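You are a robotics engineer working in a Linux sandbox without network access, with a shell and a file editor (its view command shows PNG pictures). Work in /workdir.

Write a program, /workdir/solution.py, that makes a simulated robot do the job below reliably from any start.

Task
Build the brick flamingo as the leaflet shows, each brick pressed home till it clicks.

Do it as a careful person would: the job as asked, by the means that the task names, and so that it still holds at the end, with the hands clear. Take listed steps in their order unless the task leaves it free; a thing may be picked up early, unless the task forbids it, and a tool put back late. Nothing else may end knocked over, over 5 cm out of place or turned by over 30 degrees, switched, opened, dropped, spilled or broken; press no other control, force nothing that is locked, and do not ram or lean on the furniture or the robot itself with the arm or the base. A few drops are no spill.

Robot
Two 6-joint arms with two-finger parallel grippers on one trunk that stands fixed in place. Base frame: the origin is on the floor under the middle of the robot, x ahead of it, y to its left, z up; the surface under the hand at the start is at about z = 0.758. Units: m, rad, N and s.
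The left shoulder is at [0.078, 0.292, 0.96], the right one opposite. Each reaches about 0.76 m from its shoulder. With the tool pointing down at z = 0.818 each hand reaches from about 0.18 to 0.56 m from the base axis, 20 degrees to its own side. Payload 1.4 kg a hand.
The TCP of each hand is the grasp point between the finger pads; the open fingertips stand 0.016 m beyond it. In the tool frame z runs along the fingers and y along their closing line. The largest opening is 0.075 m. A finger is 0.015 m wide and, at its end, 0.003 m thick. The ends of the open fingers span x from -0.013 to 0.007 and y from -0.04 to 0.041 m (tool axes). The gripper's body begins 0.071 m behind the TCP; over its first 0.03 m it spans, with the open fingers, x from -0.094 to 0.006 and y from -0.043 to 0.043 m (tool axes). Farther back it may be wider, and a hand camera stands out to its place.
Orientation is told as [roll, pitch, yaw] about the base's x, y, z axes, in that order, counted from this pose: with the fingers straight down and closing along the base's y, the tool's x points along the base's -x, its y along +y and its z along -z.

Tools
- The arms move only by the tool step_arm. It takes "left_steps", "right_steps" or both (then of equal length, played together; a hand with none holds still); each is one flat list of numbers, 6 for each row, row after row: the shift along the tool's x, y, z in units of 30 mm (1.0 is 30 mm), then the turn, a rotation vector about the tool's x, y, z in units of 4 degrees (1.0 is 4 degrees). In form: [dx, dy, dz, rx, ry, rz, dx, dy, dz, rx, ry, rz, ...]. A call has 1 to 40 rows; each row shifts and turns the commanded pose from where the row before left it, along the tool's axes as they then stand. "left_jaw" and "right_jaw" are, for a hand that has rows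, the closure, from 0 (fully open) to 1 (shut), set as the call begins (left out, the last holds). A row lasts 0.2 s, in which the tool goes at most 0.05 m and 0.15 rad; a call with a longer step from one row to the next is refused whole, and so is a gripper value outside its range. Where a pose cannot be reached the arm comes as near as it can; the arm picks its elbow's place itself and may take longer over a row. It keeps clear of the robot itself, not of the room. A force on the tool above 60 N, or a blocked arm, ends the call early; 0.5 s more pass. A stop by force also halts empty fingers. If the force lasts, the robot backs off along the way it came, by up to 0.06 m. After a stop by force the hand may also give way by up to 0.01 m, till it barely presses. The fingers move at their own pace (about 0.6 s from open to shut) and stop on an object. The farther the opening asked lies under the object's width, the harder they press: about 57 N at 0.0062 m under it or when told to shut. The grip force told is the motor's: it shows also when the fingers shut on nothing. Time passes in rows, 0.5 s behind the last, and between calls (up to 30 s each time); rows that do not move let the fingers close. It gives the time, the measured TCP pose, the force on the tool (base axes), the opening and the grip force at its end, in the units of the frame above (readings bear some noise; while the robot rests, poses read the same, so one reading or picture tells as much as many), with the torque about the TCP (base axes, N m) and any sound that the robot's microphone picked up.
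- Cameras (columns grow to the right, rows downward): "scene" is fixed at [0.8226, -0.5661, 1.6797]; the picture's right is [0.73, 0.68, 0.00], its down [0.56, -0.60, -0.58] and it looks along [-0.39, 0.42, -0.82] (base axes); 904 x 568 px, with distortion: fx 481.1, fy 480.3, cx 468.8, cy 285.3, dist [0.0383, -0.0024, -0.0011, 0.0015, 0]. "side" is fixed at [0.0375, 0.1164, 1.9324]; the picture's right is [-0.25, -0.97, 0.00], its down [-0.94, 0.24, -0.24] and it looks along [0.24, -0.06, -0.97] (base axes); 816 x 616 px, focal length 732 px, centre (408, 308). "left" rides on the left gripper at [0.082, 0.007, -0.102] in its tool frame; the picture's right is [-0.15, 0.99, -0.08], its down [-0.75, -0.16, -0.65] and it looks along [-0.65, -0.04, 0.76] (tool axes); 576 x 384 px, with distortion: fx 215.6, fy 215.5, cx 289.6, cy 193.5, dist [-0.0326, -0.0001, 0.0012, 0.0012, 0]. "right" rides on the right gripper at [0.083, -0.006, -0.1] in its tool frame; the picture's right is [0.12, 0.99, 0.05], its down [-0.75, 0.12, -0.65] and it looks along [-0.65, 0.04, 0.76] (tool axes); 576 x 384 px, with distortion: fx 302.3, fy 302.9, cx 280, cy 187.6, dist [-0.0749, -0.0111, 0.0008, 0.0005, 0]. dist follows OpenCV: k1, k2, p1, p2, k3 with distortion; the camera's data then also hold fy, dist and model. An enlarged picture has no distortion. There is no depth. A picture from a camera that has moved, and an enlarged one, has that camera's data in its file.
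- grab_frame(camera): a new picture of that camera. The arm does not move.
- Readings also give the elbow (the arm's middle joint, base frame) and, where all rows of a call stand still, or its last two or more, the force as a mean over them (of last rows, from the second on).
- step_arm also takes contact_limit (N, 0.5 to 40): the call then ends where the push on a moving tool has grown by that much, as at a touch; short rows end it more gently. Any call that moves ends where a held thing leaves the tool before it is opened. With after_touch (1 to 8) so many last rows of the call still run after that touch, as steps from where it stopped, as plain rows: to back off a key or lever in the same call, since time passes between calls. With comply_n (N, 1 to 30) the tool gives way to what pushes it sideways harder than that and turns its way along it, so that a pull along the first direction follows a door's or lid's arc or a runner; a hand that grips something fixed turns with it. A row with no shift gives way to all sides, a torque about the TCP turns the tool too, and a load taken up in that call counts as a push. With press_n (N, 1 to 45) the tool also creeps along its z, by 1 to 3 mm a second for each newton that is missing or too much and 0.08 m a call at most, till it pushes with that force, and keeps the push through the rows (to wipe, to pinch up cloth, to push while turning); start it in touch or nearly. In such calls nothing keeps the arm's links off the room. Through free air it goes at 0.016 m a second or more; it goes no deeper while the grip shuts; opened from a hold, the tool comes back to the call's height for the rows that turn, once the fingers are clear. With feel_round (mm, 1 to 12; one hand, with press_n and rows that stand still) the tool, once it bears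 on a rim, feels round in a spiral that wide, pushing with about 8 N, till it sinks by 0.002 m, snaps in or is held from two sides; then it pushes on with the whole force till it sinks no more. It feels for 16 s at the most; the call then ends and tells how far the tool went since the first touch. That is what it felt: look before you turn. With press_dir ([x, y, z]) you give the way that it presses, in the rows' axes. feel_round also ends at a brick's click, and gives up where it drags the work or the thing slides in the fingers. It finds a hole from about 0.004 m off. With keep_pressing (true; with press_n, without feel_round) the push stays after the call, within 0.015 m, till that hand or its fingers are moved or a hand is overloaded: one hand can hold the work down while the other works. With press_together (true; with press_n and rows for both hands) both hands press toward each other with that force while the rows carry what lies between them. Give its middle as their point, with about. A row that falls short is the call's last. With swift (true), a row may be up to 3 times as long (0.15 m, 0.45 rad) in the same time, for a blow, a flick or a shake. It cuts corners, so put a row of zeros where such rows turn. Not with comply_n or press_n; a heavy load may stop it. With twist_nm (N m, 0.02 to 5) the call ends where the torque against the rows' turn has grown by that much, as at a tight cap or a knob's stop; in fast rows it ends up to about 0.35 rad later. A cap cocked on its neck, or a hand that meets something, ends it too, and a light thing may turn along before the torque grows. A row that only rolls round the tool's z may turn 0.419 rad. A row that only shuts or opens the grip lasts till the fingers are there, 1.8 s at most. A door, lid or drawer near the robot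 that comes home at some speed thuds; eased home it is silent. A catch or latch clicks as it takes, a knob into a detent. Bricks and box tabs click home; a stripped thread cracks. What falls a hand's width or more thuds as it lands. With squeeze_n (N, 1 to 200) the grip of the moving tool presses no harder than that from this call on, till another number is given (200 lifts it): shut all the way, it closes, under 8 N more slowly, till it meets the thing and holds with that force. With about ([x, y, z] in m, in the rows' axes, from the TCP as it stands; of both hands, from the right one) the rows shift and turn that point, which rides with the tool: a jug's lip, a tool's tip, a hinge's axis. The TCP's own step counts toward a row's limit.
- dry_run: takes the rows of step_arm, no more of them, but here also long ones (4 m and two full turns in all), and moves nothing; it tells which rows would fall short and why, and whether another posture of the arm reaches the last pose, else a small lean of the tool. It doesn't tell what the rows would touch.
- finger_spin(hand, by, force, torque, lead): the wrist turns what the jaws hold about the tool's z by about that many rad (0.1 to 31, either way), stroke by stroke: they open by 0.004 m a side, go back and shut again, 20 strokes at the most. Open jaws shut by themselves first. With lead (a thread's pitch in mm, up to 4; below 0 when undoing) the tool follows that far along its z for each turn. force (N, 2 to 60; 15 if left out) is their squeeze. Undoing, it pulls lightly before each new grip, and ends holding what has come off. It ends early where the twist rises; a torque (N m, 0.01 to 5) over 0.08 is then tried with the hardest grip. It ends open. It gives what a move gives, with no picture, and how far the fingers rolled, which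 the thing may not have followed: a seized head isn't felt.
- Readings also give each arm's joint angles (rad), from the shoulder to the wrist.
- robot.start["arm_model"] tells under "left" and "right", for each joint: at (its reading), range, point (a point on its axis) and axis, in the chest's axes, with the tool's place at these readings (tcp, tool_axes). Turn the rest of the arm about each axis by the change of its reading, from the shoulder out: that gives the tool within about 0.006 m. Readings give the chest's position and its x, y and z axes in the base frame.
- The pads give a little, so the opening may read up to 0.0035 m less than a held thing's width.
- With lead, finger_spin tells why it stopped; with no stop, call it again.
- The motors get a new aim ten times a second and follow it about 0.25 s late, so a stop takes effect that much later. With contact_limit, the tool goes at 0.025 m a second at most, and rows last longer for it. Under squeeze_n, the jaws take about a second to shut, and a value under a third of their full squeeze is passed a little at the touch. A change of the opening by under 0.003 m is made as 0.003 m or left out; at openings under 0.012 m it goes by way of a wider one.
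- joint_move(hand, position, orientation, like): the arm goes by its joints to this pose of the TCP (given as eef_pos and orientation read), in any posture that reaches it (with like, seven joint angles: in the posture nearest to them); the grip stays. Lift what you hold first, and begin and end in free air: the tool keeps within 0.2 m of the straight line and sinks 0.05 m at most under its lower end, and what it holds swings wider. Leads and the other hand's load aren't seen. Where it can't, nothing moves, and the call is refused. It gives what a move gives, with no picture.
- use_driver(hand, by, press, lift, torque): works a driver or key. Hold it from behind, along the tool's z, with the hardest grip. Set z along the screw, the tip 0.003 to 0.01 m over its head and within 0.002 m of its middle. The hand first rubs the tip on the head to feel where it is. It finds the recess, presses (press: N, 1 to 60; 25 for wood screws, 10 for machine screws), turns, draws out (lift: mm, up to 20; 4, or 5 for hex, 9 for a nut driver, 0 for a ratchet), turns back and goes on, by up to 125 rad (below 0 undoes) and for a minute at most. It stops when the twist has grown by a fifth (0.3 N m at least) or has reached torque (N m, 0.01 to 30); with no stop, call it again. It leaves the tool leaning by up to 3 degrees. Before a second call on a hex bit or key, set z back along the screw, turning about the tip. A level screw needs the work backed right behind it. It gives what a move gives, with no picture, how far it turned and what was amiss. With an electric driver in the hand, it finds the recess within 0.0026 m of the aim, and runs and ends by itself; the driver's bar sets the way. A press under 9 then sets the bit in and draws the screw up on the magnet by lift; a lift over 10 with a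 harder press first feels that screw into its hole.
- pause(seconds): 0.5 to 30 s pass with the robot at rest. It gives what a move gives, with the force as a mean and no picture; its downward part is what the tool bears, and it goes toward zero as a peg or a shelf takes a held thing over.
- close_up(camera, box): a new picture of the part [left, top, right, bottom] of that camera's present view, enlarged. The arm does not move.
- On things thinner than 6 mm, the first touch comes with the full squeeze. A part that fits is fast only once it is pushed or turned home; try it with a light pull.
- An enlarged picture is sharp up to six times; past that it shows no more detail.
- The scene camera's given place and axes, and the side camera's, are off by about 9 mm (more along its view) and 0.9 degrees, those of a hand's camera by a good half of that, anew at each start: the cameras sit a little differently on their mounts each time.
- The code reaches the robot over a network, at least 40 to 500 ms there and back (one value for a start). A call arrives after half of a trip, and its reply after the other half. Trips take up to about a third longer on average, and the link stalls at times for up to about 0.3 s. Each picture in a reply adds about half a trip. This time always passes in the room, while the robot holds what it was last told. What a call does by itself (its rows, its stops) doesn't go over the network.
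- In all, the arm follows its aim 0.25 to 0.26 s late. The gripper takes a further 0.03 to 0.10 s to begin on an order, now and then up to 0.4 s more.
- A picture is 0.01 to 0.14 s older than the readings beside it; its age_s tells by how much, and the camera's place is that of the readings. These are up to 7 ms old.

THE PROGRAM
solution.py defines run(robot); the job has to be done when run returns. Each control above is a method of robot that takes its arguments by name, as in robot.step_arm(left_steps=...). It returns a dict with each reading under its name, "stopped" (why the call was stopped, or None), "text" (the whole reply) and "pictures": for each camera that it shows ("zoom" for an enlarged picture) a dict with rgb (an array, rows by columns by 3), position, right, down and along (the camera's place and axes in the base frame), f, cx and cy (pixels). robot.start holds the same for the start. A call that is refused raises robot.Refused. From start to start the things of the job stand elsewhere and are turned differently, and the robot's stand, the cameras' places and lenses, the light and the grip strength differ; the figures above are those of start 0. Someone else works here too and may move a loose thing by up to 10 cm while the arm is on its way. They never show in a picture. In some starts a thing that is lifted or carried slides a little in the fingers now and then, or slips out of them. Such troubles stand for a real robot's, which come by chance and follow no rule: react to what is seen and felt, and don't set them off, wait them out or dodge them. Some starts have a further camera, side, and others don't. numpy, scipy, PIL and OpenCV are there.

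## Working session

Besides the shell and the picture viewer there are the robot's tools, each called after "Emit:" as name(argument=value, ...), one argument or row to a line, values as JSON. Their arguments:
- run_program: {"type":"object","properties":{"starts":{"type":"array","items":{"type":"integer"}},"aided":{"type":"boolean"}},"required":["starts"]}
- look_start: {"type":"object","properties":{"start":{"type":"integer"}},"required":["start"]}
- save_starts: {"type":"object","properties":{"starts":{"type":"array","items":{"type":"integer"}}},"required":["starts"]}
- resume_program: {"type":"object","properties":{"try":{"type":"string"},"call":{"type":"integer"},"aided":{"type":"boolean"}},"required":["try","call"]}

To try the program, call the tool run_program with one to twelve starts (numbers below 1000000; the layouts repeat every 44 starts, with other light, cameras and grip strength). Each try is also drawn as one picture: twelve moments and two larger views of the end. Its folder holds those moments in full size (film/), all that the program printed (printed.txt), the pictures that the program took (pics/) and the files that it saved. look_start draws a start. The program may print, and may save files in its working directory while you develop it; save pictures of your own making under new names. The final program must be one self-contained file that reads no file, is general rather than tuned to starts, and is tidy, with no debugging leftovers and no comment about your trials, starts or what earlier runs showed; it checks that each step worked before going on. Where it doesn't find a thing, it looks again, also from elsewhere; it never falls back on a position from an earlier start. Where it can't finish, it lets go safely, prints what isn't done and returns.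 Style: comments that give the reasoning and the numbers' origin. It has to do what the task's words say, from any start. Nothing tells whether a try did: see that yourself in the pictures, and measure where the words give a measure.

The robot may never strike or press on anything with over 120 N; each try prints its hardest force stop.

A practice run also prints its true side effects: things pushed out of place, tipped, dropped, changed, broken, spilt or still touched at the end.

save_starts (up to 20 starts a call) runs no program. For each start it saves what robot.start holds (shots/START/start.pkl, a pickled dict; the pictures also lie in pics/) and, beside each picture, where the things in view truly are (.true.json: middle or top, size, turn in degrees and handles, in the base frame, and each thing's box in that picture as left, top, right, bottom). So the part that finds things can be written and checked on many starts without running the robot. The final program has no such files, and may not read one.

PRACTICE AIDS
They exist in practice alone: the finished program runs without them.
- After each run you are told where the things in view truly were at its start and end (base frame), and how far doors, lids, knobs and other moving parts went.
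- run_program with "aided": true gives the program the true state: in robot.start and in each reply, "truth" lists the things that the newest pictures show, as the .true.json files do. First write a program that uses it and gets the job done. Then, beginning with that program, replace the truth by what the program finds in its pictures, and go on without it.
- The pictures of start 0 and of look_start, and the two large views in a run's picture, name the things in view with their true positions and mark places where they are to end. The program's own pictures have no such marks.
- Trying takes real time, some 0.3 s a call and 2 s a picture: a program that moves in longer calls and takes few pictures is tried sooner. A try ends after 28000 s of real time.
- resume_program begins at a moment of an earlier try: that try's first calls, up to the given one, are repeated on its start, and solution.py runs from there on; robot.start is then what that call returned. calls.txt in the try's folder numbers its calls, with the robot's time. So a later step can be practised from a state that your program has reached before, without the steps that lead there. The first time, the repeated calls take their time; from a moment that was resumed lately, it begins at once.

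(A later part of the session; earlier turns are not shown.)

```bash
cd /workdir && cat src/k_build.py
```

```text
from j_join import *


# ----------------------------------------------------------------------------
# Picking up, putting down and pressing on
# ----------------------------------------------------------------------------

STUD_GAP = 13 * MM        # at this opening the fingertips stand on two neighbouring studs
PATIENCE = 14             # so many rounds of work may pass before the next brick is on


class Builder(Lookout):
    def __init__(self, robot):
        super().__init__(robot)
        self.route = self.taken_at = None       # of the brick in hand
        self.unclicked = []

    def pick(self, route):
        bench, arm, brick, grip = self.bench, route.arm, route.brick, route.grip
        shape, planned = brick.shape, brick.pose
        width, span = Grips(shape, [route.square, grip]).width
        trace("pick", arm.hand, shape.name, planned[:3, 3] / MM, "lean", Grips(shape, [grip]).lean / DEG, "twist", Grips(shape, [grip]).skew[0] / DEG, "pad", Grips(shape, [grip]).pad[0] / MM, arm.kin.inverse(planned @ grip))  # DEV
        bench.failed.append(planned @ grip)
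        self.go_near(arm, arm.above(planned @ grip, approach_height(planned @ grip)), span + 2 * FINGER_ROOM)
        place, radius = planned[:3, 3], shape.reach + 25 * MM
        self.take_in(arm.look(ball(place, radius), 1.0), place, radius + 40 * MM, brick)
        if brick not in bench.loose:
            self.last_seen = place
            raise Interrupted(f"the {shape.name} is no longer there")
        goal = brick.pose @ grip
        if off_by(shape, inv(planned) @ brick.pose) > 12 * MM or arm.ease(goal) < -0.02:
            raise Interrupted(f"the {shape.name} has moved")
        arm.glide(arm.above(goal, LIFT), shift(z=3 * MM) @ goal)
        # Seen between the fingertips, the brick is placed free of the arm's errors.
        picture = arm.look(ball(apply(brick.pose, shape.middle), shape.reach + 6 * MM), 1.0)
        fit = locate(picture, [(shape, np.eye(4))], brick.pose, 6 * MM)
        seen = arm.camera @ fit.pose
        trace("   down", fit.score, (seen - brick.pose)[:3, 3] / MM, (arm.pose - seen @ grip)[:3, 3] / MM)  # DEV
        if fit.score < 0.4:
            raise Interrupted(f"the {shape.name} is not between the fingers")
        brick.pose = frame(brick.pose[:3, :3], seen[:3, 3])
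        arm.settle(brick.pose @ grip, 1.2 * MM)
        trace("   settled", (arm.pose - brick.pose @ grip)[:3, 3] / MM)  # DEV
        if (arm.pose - brick.pose @ grip)[2, 3] > shape.height / 4 + 1.5 * MM:
            raise Interrupted(f"something keeps the fingers from the {shape.name}")
        arm.send([arm.read] * 2, 10 * MM, gap=0)
        if not width - 4 * MM < arm.gap < span + 4 * MM:
            raise Interrupted(f"the fingers did not shut on the sides of the {shape.name}")
        bench.loose.remove(brick)
        bench.failed.pop()
        self.route, self.taken_at = route, arm.pose
        arm.held, brick.pose = brick, inv(route.square)
        arm.glide(arm.above(arm.pose, 45 * MM))

    @staticmethod
    def check_hold(arm):
        """Measure how the brick sits in the fingers, where it may have slid or
        turned; tells whether it was seen."""
        brick = arm.held
        if arm.gap < 8 * MM:
            raise Interrupted(f"the {brick.shape.name} slipped out")
        picture = arm.look(ball(apply(arm.pose @ brick.pose, brick.shape.middle), brick.shape.reach + 14 * MM), 1.0)
        slips = [shift(*PAD + 7 * MM * depth * EZ) @ turn([0, 10 * DEG * pitch, 0]) @ shift(*-PAD)
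                 @ brick.pose @ spin(EZ, 12 * DEG * twist)
                 for pitch, depth, twist in sorted(lattice(range(-4, 5), [0, 1], range(-4, 5)), key=norm)
                 if not twist or abs(pitch) + depth < 2]
        fit = best_fit((locate(picture, [(brick.shape, np.eye(4))], arm.pose @ slip, 10 * MM) for slip in slips), 0.62)
        trace("   hold", fit.score, mmdeg(inv(brick.pose) @ arm.mount @ fit.pose), arm.gap / MM)  # DEV
        keep("hold", n=arm.robot.n, shape=brick.shape.name, pose=fit.pose, mount=arm.mount, gap=arm.gap)  # DEV
        if fit.score > 0.42:
            brick.pose = arm.mount @ fit.pose
        return fit.score > 0.42

    def put_down(self, arm, spot):
        brick = arm.held
        trace("put", arm.hand, brick.shape.name, spot[:3, 3] / MM, yaw_of(spot) / DEG)  # DEV
        self.bench.failed.append(spot @ inv(brick.pose))
        self.go_near(arm, arm.above(spot @ inv(brick.pose), 45 * MM))
        if not self.check_hold(arm) or arm.ease(spot @ inv(brick.pose)) < -0.02:
            raise Interrupted(f"the {brick.shape.name} has turned in the fingers")
        # The arm is soft enough to stop harmlessly on a tray's floor, 5 mm higher.
        self.land(arm, spot @ inv(brick.pose))
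        trace("   landed", mmdeg(inv(spot) @ arm.pose @ brick.pose))  # DEV
        if (arm.pose @ brick.pose - spot)[2, 3] > 10 * MM:
            paint(self.bench.clutter, apply(spot, brick.shape.sole), 1)
            raise Interrupted("something lies where the brick was to be put down")
        self.bench.failed.pop()
        self.leave(arm)

    def put_back(self, arm):
        trace("put back")  # DEV
        self.bench.failed.append(self.taken_at)
        self.go_near(arm, arm.above(self.taken_at, 45 * MM))
        self.land(arm, self.taken_at)
        self.leave(arm)

    @staticmethod
    def land(arm, goal):
        """Go down to goal and rest lightly on what is there."""
        commands = arm.leading(arm.kin.inverse(straight_way(arm.pose, goal)))
        arm.send(commands + [commands[-1] + TOUCH * arm.bearing(goal, apply(goal, PAD))], 10 * MM)

    def leave(self, arm):
        """Take the load off before opening, or the hand would lunge."""
        arm.send([arm.read], 10 * MM)
        self.bench.loose.append(Brick(arm.held.shape, resting(arm.pose @ arm.held.pose)))
        arm.held = None
        arm.grip(arm.gap + 2 * FINGER_ROOM)
        arm.glide(arm.above(arm.pose, 45 * MM))

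    def attach(self, arm, slot):
        bench, shape, step = self.bench, arm.held.shape, len(self.bench.built)
        trace("attach", arm.hand, shape.name, arm.kin.inverse(bench.plate @ slot @ inv(arm.held.pose)), "lean", Grips(shape, [inv(arm.held.pose)]).lean[0] / DEG)  # DEV
        bench.failed.append(bench.plate @ slot @ inv(arm.held.pose))
        joining = Joining(bench, arm, slot)
        self.travel(arm, joining.tool_for(1, LIFT))
        if not self.check_hold(arm):
            raise Interrupted(f"the {shape.name} is not seen in the fingers")
        arm.send([joining.run()], 10 * MM)
        arm.held, self.last_seen = None, arm.pose[:3, 3]
        # Among the plate's studs there is little room to open.
        arm.grip(arm.gap + (5 * MM if shape is GREEN_PLATE else 2 * FINGER_ROOM))
        if joining.home:
            bench.built = FLAMINGO[:step + 1]
        arm.glide(arm.above(arm.pose, LIFT), step=8 * MM)
        if not joining.home:
            self.press_top(arm, step)
        bench.built, bench.failed, self.last_seen = FLAMINGO[:step + 1], [], None

    def seating(self, arm, step):
        """How high this step's brick sits over its place, now that the hand has left it."""
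        bench, (shape, slot) = self.bench, FLAMINGO[step]
        picture = arm.look(ball((bench.plate @ slot)[:3, 3], 48 * MM), 1.0)
        rough = locate(picture, FLAMINGO[:step + 1], bench.plate, 7 * MM).pose
        fits = {height: Fit(picture, FLAMINGO[:step] + [(shape, slot @ shift(z=height))], rough)
                for height in np.arange(0, 4.5, 0.7) * MM}
        scores = {height: fit.outline.score(fit.pose, fit.outline.part == step) for height, fit in fits.items()}
        height = max(fits, key=lambda height: scores[height] + fits[height].score)
        trace("   seating", height / MM, list(scores.values()), fits[height].score)  # DEV
        if min(scores[height], fits[height].score) < 0.4:
            raise Interrupted(f"the {shape.name} has not stayed on its studs")
        bench.plate = upright(picture.camera @ fits[height].pose @ slot) @ inv(slot)
        return height

    def press_top(self, arm, step):
        """Where the pads alone could not push a brick home, the fingertips press on its studs."""
        bench, (shape, slot), clicks = self.bench, FLAMINGO[step], arm.clicks
        for force, aside in PUSHES[1:]:
            along = np.clip(apply(inv(slot), push_point(step, aside))[0], *shape.studs.centres[[0, -1], 0])
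            touches = Grips(shape, [shift(along) @ spin(EZ, heading * DEG) @ leaning_hand(lean * DEG, shape.studs.top + 3 * MM)
                                    for heading in range(0, 360, 180 if len(shape.studs.centres) == 2 else 90)
                                    for lean in range(-30, 31, 10)])
            touches.width[:] = STUD_GAP
            touch = slot @ touches.frames[fitting_cost(arm, touches, step, bench, bench.relief())[0].argmin()]
            self.travel(arm, arm.above(bench.plate @ touch, 20 * MM), STUD_GAP)
            goal = shift(z=self.seating(arm, step)) @ bench.plate @ touch
            arm.glide(goal)
            arm.settle(goal, 1.5 * MM)
            trace("   top settled", mmdeg(inv(goal) @ arm.pose))  # DEV
            landed = arm.sent + arm.kin.inverse(shift(z=-3 * MM) @ arm.pose) - arm.joints
            push = arm.bearing(arm.pose, apply(bench.plate @ slot, along * EX))
            arm.send([landed] + [landed + force * push] * 3 + [landed], 7 * MM)
            trace("   top press", force, arm.clicks > clicks, mmdeg(inv(goal) @ arm.pose))  # DEV
            arm.glide(arm.above(arm.pose, 20 * MM), step=8 * MM)
            if arm.clicks > clicks:
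                return
        if self.seating(arm, step) > MM:
            raise Interrupted(f"the {shape.name} would not go home")
        self.unclicked.append(shape.name)

    def deliver(self, arm):
        """Take the held brick to the model, or to a spot from which it can go on."""
        bench, brick, route = self.bench, arm.held, self.route
        if not self.check_hold(arm):
            return self.put_back(arm)
        grips = Grips(brick.shape, [inv(brick.pose)])
        fitting = route.fitting(arm, grips)[:, 0]
        stopping = route.stopping(arm, grips)[:, 0] if fitting.min() > REGRIP + 2 else np.zeros(0)
        trace("deliver", fitting, stopping.min(initial=np.inf))  # DEV
        if stopping.min(initial=np.inf) + 1 < fitting.min():
            return self.put_down(arm, route.spots[stopping.argmin()])
        if not np.isfinite(fitting.min()):
            return self.put_back(arm)
        planned = bench.plate
        if not self.check_build(arm):
            self.find_build()
        if off_by(BASE, inv(planned) @ bench.plate) > 15 * MM:
            raise Interrupted("the model has moved")
        return self.attach(arm, FLAMINGO[len(bench.built)][1] @ brick.shape.turns[fitting.argmin()])

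    def slide_plate(self, move):
        """Draw the plate along the table; tells whether a hand can do that."""
        bench, grips, relief = self.bench, plate_grips(), self.bench.relief(parts=self.bench.built[1:])
        costs = np.array([sum(taking_cost(arm, grips, shift(*share * move) @ bench.plate, relief, bench) for share in (0, 1))
                          for arm in self.arms])
        if not np.isfinite(costs.min()):
            return False
        which, index = np.unravel_index(costs.argmin(), costs.shape)
        arm, grip, gap = self.arms[which], grips.frames[index], grips.width[index] + 3 * MM
        trace("slide", move / MM, arm.hand, costs.min(), grips.pad[index] / MM, grips.lean[index] / DEG)  # DEV
        bench.failed.append(bench.plate @ grip)
        self.travel(arm, arm.above(bench.plate @ grip, LIFT), gap)
        arm.glide(shift(z=9 * MM) @ bench.plate @ grip)
        fit = locate(arm.look(apply(bench.plate, BASE.corners)), bench.built, bench.plate, 7 * MM)
        trace("   over plate", fit.score, mmdeg(inv(bench.plate) @ arm.camera @ fit.pose))  # DEV
        if fit.score > 0.5:
            goal = upright(arm.camera @ fit.pose) @ grip
            arm.settle(shift(z=8 * MM) @ goal, 1.2 * MM)
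            self.land(arm, goal)
            trace("   on plate", mmdeg(inv(goal) @ arm.pose))  # DEV
            arm.grip(0)
            trace("   pinched", arm.gap / MM, mmdeg(inv(goal) @ arm.pose))  # DEV
            way = straight_way(arm.pose, shift(*move) @ arm.pose)
            arm.send([command + TOUCH * arm.bearing(T, apply(T, PAD))
                      for command, T in zip(arm.leading(arm.kin.inverse(way)), way)], 8 * MM)
            arm.send([arm.read], 10 * MM)
            arm.grip(arm.gap + 4 * MM)
            bench.plate = shift(*move) @ bench.plate
        arm.glide(arm.above(arm.pose, LIFT), step=8 * MM)
        if not self.check_build(arm):
            self.find_build()
        trace("   slid to", bench.plate[:3, 3] / MM, yaw_of(bench.plate) / DEG)  # DEV
        self.choose_facing()
        return True

    def choose_facing(self):
        """The bare plate looks the same turned round, so the flamingo may face either way."""
        bench, options = self.bench, []
        for bench.plate in bench.plate @ BASE.turns[:2 if len(bench.built) == 1 else 1]:
            reliefs = ((step, bench.relief(bench.loose, parts=FLAMINGO[:step])) for step in range(1, len(FLAMINGO)))
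            costs = [min(fitting_cost(arm, GRIPS[FLAMINGO[step][0]], step, bench, relief).min() for arm in self.arms)
                     for step, relief in reliefs]
            trace("facing", np.array(costs))  # DEV
            options.append((np.minimum(costs, 50).sum(), bench.plate))
        bench.plate = min(options, key=lambda option: option[0])[1]

    def make_room(self):
        """Bring the plate within easy reach, and move bricks that are in its way
        or that the model would wall in. Tells whether anything was done."""
        move, clearings = best_slide(self.bench, self.arms)
        for route in clearings if move.any() else walled_in(self.bench, self.arms):
            if np.isfinite(route.plan()):
                trace("clearing")  # DEV
                self.pick(route)
                self.deliver(route.arm)
                return True
        return move.any() and self.slide_plate(move)

    def fetch(self):
        """Pick up a brick for the next step of the leaflet and deliver it."""
        bench = self.bench
        shape = FLAMINGO[len(bench.built)][0]
        self.search([shape], self.last_seen)
        self.last_seen, options = None, []
        for brick in sorted((brick for brick in bench.loose if brick.shape is shape),
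                            key=lambda brick: norm((brick.pose - bench.plate)[:3, 3])):
            route = Route(bench, self.arms, brick)
            options.append((route.plan(), route))
            if options[-1][0] < REGRIP + 1:
                break
        if not options:
            raise GiveUp(f"no {shape.name} was found")
        cost, route = min(options, key=lambda option: option[0])
        trace("plan", [option[0] for option in options])  # DEV
        if not np.isfinite(cost):
            raise GiveUp(f"the {shape.name} cannot be brought to its place")
        self.pick(route)
        self.deliver(route.arm)

    def recover(self):
        """After something went wrong, get the hand clear."""
        arm = self.active
        if arm is None:
            return
        if arm.held and arm.gap < 8 * MM:
            arm.held, self.last_seen = None, arm.pose[:3, 3]
        if not arm.held:
            arm.send([arm.read] * 2, 10 * MM, gap=arm.gap + 5 * MM)
        arm.glide(arm.above(arm.pose, LIFT))

    def add_brick(self):
        """Work till one more brick is on the model."""
        bench, step = self.bench, len(self.bench.built)
        for attempt in range(PATIENCE):
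            checkpoint(self)  # DEV
            try:
                if not self.surveyed:
                    self.survey()
                    self.choose_facing()
                elif self.active and self.active.held:
                    self.route.renew()
                    self.deliver(self.active)
                elif attempt > PATIENCE / 2 or not self.make_room():
                    self.fetch()
            except self.mishaps as why:
                trace("INTERRUPTED", why)  # DEV
                with contextlib.suppress(*self.mishaps):
                    self.recover()
            if len(bench.built) > step:
                trace("BUILT", step)  # DEV
                return
        raise GiveUp("too many attempts failed")

    def withdraw(self):
        """Leave nothing in the fingers and nothing touched."""
        arm = self.active
        with contextlib.suppress(*self.mishaps):
            if arm and arm.held:
                self.put_back(arm)
        with contextlib.suppress(*self.mishaps):
            if arm:
                self.park(arm)

    def build(self):
        try:
            while len(self.bench.built) < len(FLAMINGO):
                self.add_brick()
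        except GiveUp as why:
            left = ", ".join(shape.name for shape, _ in FLAMINGO[len(self.bench.built):])
            print(f"Not finished, as {why}. Still to go on: {left}.")
        finally:
            self.withdraw()
        if self.unclicked:
            print("Pressed flush, but no click was heard:", ", ".join(self.unclicked))


def run(robot):
    Builder(robot).build()
```

```bash
cd /workdir && cat src/e_arm.py src/g_bench.py
```

```text
from d_find import *


# ----------------------------------------------------------------------------
# An arm with its hand camera
# ----------------------------------------------------------------------------

WIDEST = 75 * MM
ROW_UNITS = np.repeat([30 * MM, 4 * DEG], 3)
# Measured on the arm: how far each joint trails its command while it slides
# (rad), and how hard it pushes for a given lead (N m / rad).
FRICTION = np.array([4.3, 14, 9, 6, 7, 8]) * 1e-3
STIFFNESS = np.array([80, 80, 80, 10, 10, 10])
# Drawn in and 0.25 m over the table, the hand is clear of everything on it.
HOME = np.array([0, -0.15, 0.2, -0.2, 0, 0])
# The middle of what the camera sees past the fingers lies this far off the tool's z.
CLEAR_VIEW = 21 * DEG
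# Middle and half size of the beam that carries the arms, and of a shoulder, from pictures.
TRUNK = np.array([[(0, 0, 0.83), (0.16, 0.432, 0.03)], [(0, 0.3, 1), (0.115, 0.045, 0.2)]])
KEEP_OFF = 20 * MM        # the robot refuses to go much nearer to itself


class Interrupted(Exception):
    """A step did not go as planned; look again and plan anew."""


def zoom_box(data, points, margin):
    """The part of a camera's view that shows these points (in the camera's frame)."""
    size = np.array(np.shape(data["rgb"])[1::-1], float)
    lens = np.array([[data["f"], 0, data["cx"]], [0, data.get("fy", data["f"]), data["cy"]], [0, 0, 1]])
    ahead = np.c_[np.clip(points[:, :2] / np.maximum(points[:, 2:], 1e-3), -1.4, 1.4), np.ones(len(points))]
    pixels = cv2.projectPoints(ahead, np.zeros(3), np.zeros(3), lens,
                               np.array(data.get("dist", np.zeros(5)), float))[0][:, 0]
    low, high = np.clip(pixels.min(0), 0, size), np.clip(pixels.max(0), 0, size)
    half = size * np.clip(margin * ((high - low) / size).max(), 1 / 6, 1) / 2
    middle = np.clip((low + high) / 2, half, size - half)
    return [float(v) for v in np.r_[middle - half, middle + half]]


def ball(middle, radius):
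    return middle + radius * np.vstack([np.eye(3), -np.eye(3)])


def near_trunk(points):
    """For each point, from 0 where it keeps off the robot's trunk to 1 where it touches."""
    near, out = points[..., 0] < TRUNK[0, 1, 0] + KEEP_OFF, np.zeros(points.shape[:-1])
    beyond = np.maximum(np.abs(np.abs(points[near])[:, None] - TRUNK[:, 0]) - TRUNK[:, 1], 0)
    out[near] = np.maximum(1 - np.linalg.norm(beyond, axis=-1).min(-1) / KEEP_OFF, 0)
    return out


class FixedCamera:
    def __init__(self, robot, name):
        self.robot, self.name, self.lens = robot, name, robot.start["pictures"][name]
        self.camera = told_frame(self.lens)

    def look(self, points, margin=1.0):
        box = zoom_box(self.lens, apply(inv(self.camera), points), margin)
        return picture_from(self.robot.close_up(camera=self.name, box=box)["pictures"]["zoom"], self.camera)


class Arm:
    """Poses are true ones: the readings corrected by the joints' zero errors."""

    def __init__(self, robot, hand):
        self.robot, self.hand, self.side = robot, hand, 1 if hand == "left" else -1
        self.model, self.chest = robot.start["arm_model"][hand], np.array(robot.start["chest position"])
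        self.told = self.kin = Kinematics(self.model, self.chest)     # as the robot reckons, and as calibrated
        self.range = self.kin.limits.T + [[0.02], [-0.02]]
        self.range[0, 2] = 9 * DEG - self.kin.fore_angle      # the elbow stays short of straight
        self.offsets, self.clicks, self.pops = np.zeros(6), 0, 0
        self.note(robot.start)
        self.first = self.sent = self.read     # the joint angles at the start, and the commanded ones
        self.adrift = False                    # whether a stop has moved that command
        self.lens = robot.start["pictures"][hand]
        self.mount = inv(self.pose) @ told_frame(self.lens)
        self.held = None                       # a Brick, with its pose in the tool's frame

    def note(self, reply):
        rotation = Rotation.from_euler("xyz", reply[self.hand + "_orientation"]).as_matrix()
        # The pose is told in finer steps than the joint angles are.
        self.read = self.told.inverse(frame(rotation, reply[self.hand + "_eef_pos"]) @ FINGERS_DOWN)
        self.gap, self.posture = reply[self.hand + "_finger_gap"], list(reply[self.hand + "_joint angles"])
        self.listen(reply)
        self.force = np.array(reply.get(self.hand + "_mean force", reply[self.hand + "_wrist_force"]))  # DEV
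        self.reply = reply  # DEV

    def listen(self, reply):
        """A joint clicks as it goes home, and pops as it springs."""
        self.clicks += str(reply.get("heard")).count("click")
        self.pops += str(reply.get("heard")).count("pop")
        if reply.get("heard") and reply["heard"] != "click": trace("   HEARD", reply["heard"])  # DEV

    @property
    def joints(self):
        return self.read + self.offsets

    @property
    def pose(self):
        return self.kin.forward(self.joints)

    @property
    def camera(self):
        return self.pose @ self.mount

    def ease(self, T):
        """How far (rad) the joints stay from their limits, and the elbow from
        straight, at a tool pose or a stack of them; negative out of reach."""
        q = self.kin.inverse(T) - self.offsets
        room = np.minimum(q - self.kin.limits[:, 0], self.kin.limits[:, 1] - q).min(-1)
        # Near a straight elbow or a wrist bent right aside, small steps of the
        # tool need large ones of the joints.
        return np.minimum.reduce([room, (q[..., 2] + self.kin.fore_angle - 10 * DEG) / 2,
                                  65 * DEG - np.abs(q[..., 4])])

    def hull(self, *gaps):
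        """Points on the underside of the hand as it goes between these openings."""
        inner, outer = min(gaps) / 2, max(gaps) / 2
        z, far, thick = np.array(Finger.SECTIONS[::-1]).T * MM
        points = []
        for level in np.array([16, 9, 1, -9, -22, -40]) * MM:
            back, out = np.interp(level, z, far), outer + np.interp(level, z, thick)
            points.append(lattice(np.linspace(back, 7 * MM, int(-back / (15 * MM)) + 2),
                                  [-out, -inner, inner, out], [level]))
        wide = max(50 * MM, outer + 30 * MM)
        return np.vstack(points + [
            lattice([-0.085], [-wide, -inner, inner, wide], [-0.046]),                     # finger carriers
            lattice(np.linspace(-0.1, 0.012, 5), np.linspace(-wide, wide, 5), [-0.06]),    # rack
            lattice([-0.1, 0.012], [-0.05, 0, 0.05], [-0.09]),
            lattice([-0.13, 0.0], [-0.04, 0.04], [-0.14, -0.21]),                          # wrist motors
            self.mount[:3, 3] - np.outer([0.03, 0.055], EX),                               # camera stalk
            apply(self.mount, lattice([-0.016, 0.016], [-0.016, 0.016], [-0.028, 0.003]))])

    def bulk(self, *gaps):
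        """The same from the present opening on, and with what the hand holds."""
        load = [apply(self.held.pose, self.held.shape.sole)] if self.held else []
        return np.vstack([self.hull(self.gap, *gaps)] + load)

    def above(self, T, height):
        """The pose that far over T, or as far as the arm gets; beside the trunk, aslant."""
        rises = height * lattice([0, 0.3, 0.6], [0], [1])
        rise = rises[near_trunk(apply(T, self.bulk()) + rises[:, None]).max(1).argmin()]
        poses = np.array([shift(*share * rise) @ T for share in np.linspace(1, 0, 12)])
        return poses[np.minimum(self.ease(poses), 0.01).argmax()]

    def send(self, commands, step, gap=None, **options):
        """Go through these commanded joint angles in rows of about step metres."""
        path = [self.sent]
        for command in np.clip(commands, *self.range):
            probes = self.kin.forward(np.linspace(path[-1], command, 7))
            pace = max(max(norm(v[:3]) / step, norm(v[3:]) / min(4 * step, 0.13))
                       for v in map(to_twist, inv(probes[:-1]) @ probes[1:]))
            path.extend(np.linspace(path[-1], command, int(6 * pace) + 2)[1:])
        aims = self.told.forward(np.array(path))
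        rows = np.array([to_twist(T) / ROW_UNITS for T in inv(aims[:-1]) @ aims[1:]])
        if gap is not None:
            options[self.hand + "_jaw"] = float(np.clip(1 - gap / WIDEST, 0, 1))
        for first in range(0, len(rows), 40):
            options[self.hand + "_steps"] = rows[first:first + 40].ravel().tolist()
            reply = self.robot.step_arm(**options)
            self.note(reply)
            trouble = reply["stopped"] or [key for key in reply if "out of reach" in key]
            if trouble:
                self.sent, self.adrift = self.read, True
                raise Interrupted(f"the {self.hand} arm stopped: {trouble}")
        self.sent = path[-1]

    def leading(self, path):
        """Commands for a path of true joint angles: each joint leads by its friction."""
        commands, before, lead = [], self.joints, np.zeros(6)
        for q in path:
            moves = np.abs(q - before) > 0.2 * FRICTION
            lead, before = np.where(moves, np.sign(q - before) * FRICTION, lead), np.where(moves, q, before)
            commands.append(q - self.offsets + lead)
        return commands

    def follow(self, path, step=35 * MM, **options):
        self.send(self.leading(path), step, **options)

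    def glide(self, *poses, step=12 * MM, **options):
        """Take the tool along straight lines through these poses."""
        self.follow(self.kin.inverse(straight_way(self.pose, *poses)), step, **options)

    def bearing(self, T, point):
        """The extra lead of the joints for each newton of pushing down at a
        point. Shared out like this, it neither tilts nor shifts the soft hand."""
        return self.kin.torques(self.kin.inverse(T), point, -EZ) / STIFFNESS

    def push(self, rest, force, point):
        """Press down for a moment, from and back to the command rest. This has to
        fit in one call, as one that ends under a heavy load counts as blocked."""
        deep = rest + force * self.bearing(self.pose, point)
        twist = to_twist(inv(self.told.forward(rest)) @ self.told.forward(deep))
        self.send([rest, deep, deep, deep, rest], max(7 * MM, norm(twist[:3]) / 14, norm(twist[3:]) / 56))

    def grip(self, gap):
        self.send([self.sent] * 2, 10 * MM, gap)

    def settle(self, T, tolerance):
        """Nudge the joints that friction left short till the tool is at T."""
        for _ in range(4):
            if norm((self.pose - T)[:3, 3]) < tolerance:
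                break
            miss, lead = self.kin.inverse(T) - self.joints, self.sent - self.read
            push = np.sign(miss) * np.maximum(np.sign(miss) * lead, 0.6 * FRICTION) + miss
            self.send([self.read + np.where(np.abs(miss) > 0.12 * FRICTION, push, lead)], 10 * MM)

    def anchor(self):
        """Rows count from the commanded pose, which is unknown after a stop;
        a joint move to where the hand is sets it anew."""
        aim = self.told.forward(self.read)
        angles = Rotation.from_matrix((aim @ FINGERS_DOWN)[:3, :3]).as_euler("xyz")
        try:
            reply = self.robot.joint_move(hand=self.hand, position=aim[:3, 3].tolist(),
                                          orientation=angles.tolist(), like=self.posture)
        except self.robot.Refused as why:
            trace("anchor refused", why)  # DEV
            return
        self.sent, self.adrift = self.read, False
        self.note(reply)

    def look(self, points, margin=1.1):
        """A hand-camera picture, enlarged round these points of the room."""
        box = zoom_box(self.lens, apply(inv(self.camera), points), margin)
        data = self.robot.close_up(camera=self.hand, box=box)["pictures"]["zoom"]
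        return picture_from(data, self.camera, [(Jaws(self.gap), inv(self.mount))])

    def find_fingers(self):
        """Measure how the camera sits on the hand from the open fingers' outline."""
        parts = [(Jaws(self.gap), np.eye(4))]
        picture = self.look(apply(self.pose, parts[0][0].edges(None)[0]), 1.25)
        picture.screens = []
        told = inv(self.mount)
        guesses = [Outline(picture, parts, shift(z=depth) @ told).slide(shift(z=depth) @ told, 16 * MM, 4)
                   for depth in np.arange(-24, 25, 2) * MM]
        fits = (Fit(picture, parts, guess, prior=(told, belief(5 * MM, 0.5 * DEG)), blur=6)
                for _, guess in sorted(guesses, key=lambda guess: -guess[0]))
        fit = best_fit(fits, 1.0)
        trace(self.hand, "fingers", fit.score, to_twist(told @ inv(fit.pose)) / np.repeat([MM, DEG], 3))  # DEV
        # The long edges alone, with the tips missed, would score two thirds.
        if fit.score > 0.85:
            self.mount = inv(fit.pose)
        return fit.score > 0.85
from f_calib import *


# ----------------------------------------------------------------------------
# What stands on the table, and the room that a hand needs
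# ----------------------------------------------------------------------------

CELL = 1.25 * MM                # of the maps of the work area
MAP_SIZE = np.round((WORK_AREA[1] - WORK_AREA[0]) / CELL).astype(int)
CLUTTER_HEIGHT = 15 * MM        # tray rims, pencils and the like
# Room taken by the gripper's rack and motor (tool axes), from its data sheet and pictures.
GRIPPER_BODY = Convex(lattice([-0.11, 0.014], [-0.075, 0.075], [-0.3, -0.04]))


def cells_of(points):
    return np.rint((points[..., :2] - WORK_AREA[0]) / CELL).astype(np.int32)


def read_map(chart, points):
    cells = np.clip(cells_of(points), 0, MAP_SIZE - 1)
    return chart[cells[..., 1], cells[..., 0]]


def blank_map(value=0, kind=np.uint8):
    return np.full(MAP_SIZE[::-1], value, kind)


def paint(chart, corners, value, margin=0.0):
    hull = cv2.convexHull(cells_of(corners))
    cv2.fillConvexPoly(chart, hull, value)
    if margin:
        cv2.polylines(chart, [hull], True, value, int(2 * margin / CELL))
    return chart


def tidied(mask, cracks, specks):
    """The mask without the cracks, and then the specks, under so many cells wide."""
    closed = cv2.morphologyEx(mask, cv2.MORPH_CLOSE, np.ones((cracks, cracks)))
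    return cv2.morphologyEx(closed, cv2.MORPH_OPEN, np.ones((specks, specks)))


def on_long_lines(mask, unknown):
    """The cells on straight runs of 0.2 m that lie mostly in the mask and otherwise in the unknown."""
    found, half = blank_map(), int(0.1 / CELL)
    for angle in np.arange(0, 180, 2) * DEG:
        end = np.rint(half * np.array([np.cos(angle), np.sin(angle)])).astype(int)
        line = cv2.line(np.zeros((2 * half + 1,) * 2, np.uint8), half - end, half + end, 1)
        middles = cv2.erode(mask | unknown, line) & (cv2.filter2D(mask, cv2.CV_32F, line / line.sum()) > 0.5)
        found |= cv2.dilate(middles, line)
    return found


def distance_map(taken):
    return cv2.distanceTransform(np.uint8(taken == 0), cv2.DIST_L2, 5) * CELL


def clearance(relief, poses, points):
    """For each pose, how high the lowest of the points stays over what lies under it."""
    placed = apply(poses, points)
    return (placed[..., 2] - read_map(relief, placed)).min(-1)


def hidden(relief, eyes, target):
    """For each eye, whether something higher than a brick stands between it and the target."""
    sight = np.linspace(target, eyes, 40)
    behind = np.maximum(sight[..., 2], target[2] + 35 * MM) < read_map(relief, sight)
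    return (behind | (near_trunk(sight) > 0.4)).any(0)


def clear_part(arm, picture):
    """A mask of the pixels at which a hand's camera sees past the hand."""
    pixels = lattice(*[np.arange(2, n, 4) for n in picture.size[::-1]])[:, ::-1]
    ahead = apply(arm.mount, picture.rays(pixels))
    clear = picture.inside(pixels, 4)
    for solid in (Jaws(arm.gap), GRIPPER_BODY):
        clear &= ~solid.hides(ahead, arm.mount[:3, 3])
    return cv2.resize(cv2.erode(np.uint8(clear).reshape(len(range(2, picture.size[1], 4)), -1), np.ones((5, 5))),
                      tuple(picture.size))


def find_leaflet(views, table):
    """The leaflet as a staircase of boxes. It is an A3 sheet that leans back on
    a stand, and it is where the pictures are paler inside such a rim than outside."""
    half, height, slope = 0.21, 0.297, 65 * DEG

    def rim(inset):
        points = np.vstack([lattice([inset, height - inset], np.linspace(-0.18, 0.18, 8), [0]),
                            lattice(np.linspace(0.03, 0.26, 6), [inset - half, half - inset], [0])])
        return np.float32(apply(spin(EY, -slope), points))

    def contrast(stands):
        total = 0
        for picture, clear in views:
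            pale = np.log(10 + cv2.morphologyEx(picture.smooth(0.8).min(2), cv2.MORPH_CLOSE, np.ones((5, 5))))
            inner, outer = (picture.project(apply(np.float32(inv(picture.camera) @ stands), rim(inset)))
                            for inset in (12 * MM, -12 * MM))
            total += (np.clip(sample(pale, inner) - sample(pale, outer), -0.25, 0.25)
                      * sample(clear, inner) * sample(clear, outer)).sum(1)
        return total

    stands = np.array([shift(*place) for place in lattice(np.arange(0.44, 0.8, 0.01), np.arange(-0.3, 0.3, 0.012), [table])])
    rows = [stands @ spin(EZ, yaw * DEG) for yaw in range(-30, 31, 3)]
    scores = np.array([contrast(row) for row in rows])
    stand = np.vstack(rows)[scores.argmax()]
    trace("leaflet", stand[:2, 3] / MM, yaw_of(stand) / DEG, scores.max(), scores[:, np.linalg.norm(stands[:, :3, 3] - stand[:3, 3], axis=1) > 0.05].max())  # DEV
    return [apply(stand, lattice([(top - 0.02) / np.tan(slope), 0.25], [-half - 0.01, half + 0.01], [top]))
            for top in np.arange(0.02, 0.29, 0.02)]


class Brick:
    def __init__(self, shape, pose):
        self.shape, self.pose = shape, pose


class Bench:
    """What is known about the table."""

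    def __init__(self):
        self.table = 0.758                     # the robot's data give it to a centimetre
        self.plate = None
        self.built = FLAMINGO[:1]
        self.loose = []
        self.failed = []                       # tool poses at which something went wrong
        self.clutter = blank_map()
        self.eyes, self.seen_from = [], blank_map()     # the camera place behind each mapped cell
        self.top = blank_map(1)                # where there surely is table underneath
        # Till the table is surveyed, the hands stay high and near the robot.
        self.fixed = [lattice([0, 1], [-1, 1], [self.table + 0.09]), lattice([0.58, 1], [-1, 1], [self.table + 0.35])]

    def relief(self, without=(), margin=0.0, parts=None, plate=None):
        """A map of the heights of everything known."""
        plate = self.plate if plate is None else plate
        things = [(brick.shape, brick.pose) for brick in self.loose if brick not in without]
        if plate is not None:
            things += [(shape, plate @ slot) for shape, slot in (self.built if parts is None else parts)]
        solids = self.fixed + [solid for shape, T in things for solid in shape.solids(T)]
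        chart = blank_map(self.table, np.float32)
        for corners in sorted(solids, key=lambda corners: corners[:, 2].max()):
            paint(chart, corners, float(corners[:, 2].max()), margin)
        return chart

    def chart(self, views):
        """Map the leaflet and the low clutter from wide pictures, each with its clear part."""
        places = lattice(*[np.arange(n) for n in MAP_SIZE[::-1]])[:, ::-1] * CELL + WORK_AREA[0]
        places = np.float32(np.c_[places, np.full(len(places), self.table + 6 * MM)]).reshape(*MAP_SIZE[::-1], 3)
        nearest = blank_map(9, np.float32)
        colours = np.zeros(places.shape, np.float32)  # DEV
        for picture, clear in views:
            ahead = apply(np.float32(inv(picture.camera)), places)
            pixels, distance = picture.project(ahead), np.linalg.norm(ahead, axis=2)
            better = (distance < nearest) & (sample(clear, pixels) > 0)
            rgb = sample(picture.smooth(0.8), pixels) + 10
            # Wood grain and shadows change the brightness; things change the hue, too.
            tint = np.log(rgb / rgb.mean(2, keepdims=True)) + 0.15 * np.log(rgb)
            edges = cv2.morphologyEx(tint, cv2.MORPH_GRADIENT, np.ones((5, 5))).max(2) > 0.085
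            nearest[better], self.clutter[better], self.seen_from[better] = distance[better], edges[better], len(self.eyes)
            colours[better] = rgb[better]  # DEV
            self.eyes.append(picture.camera[:3, 3])
        self.fixed = find_leaflet(views, self.table)
        keep("chart", colours=np.uint8(np.clip(colours - 10, 0, 255)))  # DEV

    def take_stock(self):
        """Bricks and plate will move, so they come off the clutter map. The
        table is convex, so it lies under everything between them."""
        things, covered = [(brick.shape, brick.pose) for brick in self.loose] + [(BASE, self.plate)], blank_map()
        for shape, T in things:
            eye, corners = self.eyes[read_map(self.seen_from, T[:3, 3])], np.vstack(shape.solids(T))
            shadow = eye + (corners - eye) * (self.table + 6 * MM - eye[2]) / (corners[:, 2:] - eye[2])
            paint(covered, shadow, 1, 9 * MM)
        rest = tidied(self.clutter & ~covered, 5, 7)
        # A tray's rim runs on where it passes a brick.
        self.clutter = rest | tidied(self.clutter, 5, 3) & on_long_lines(rest, covered)
        paint(self.clutter, apply(self.plate, BASE.corners), 0)
        self.top = paint(blank_map(), np.vstack([apply(T, shape.sole) for shape, T in things]), 1)

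    def free_room(self, relief):
        """A map of the distance to the nearest thing or the table's known end."""
        return distance_map((relief > self.table + MM) | (self.clutter > 0)
                            | (distance_map(self.top) > 10 * MM))
```

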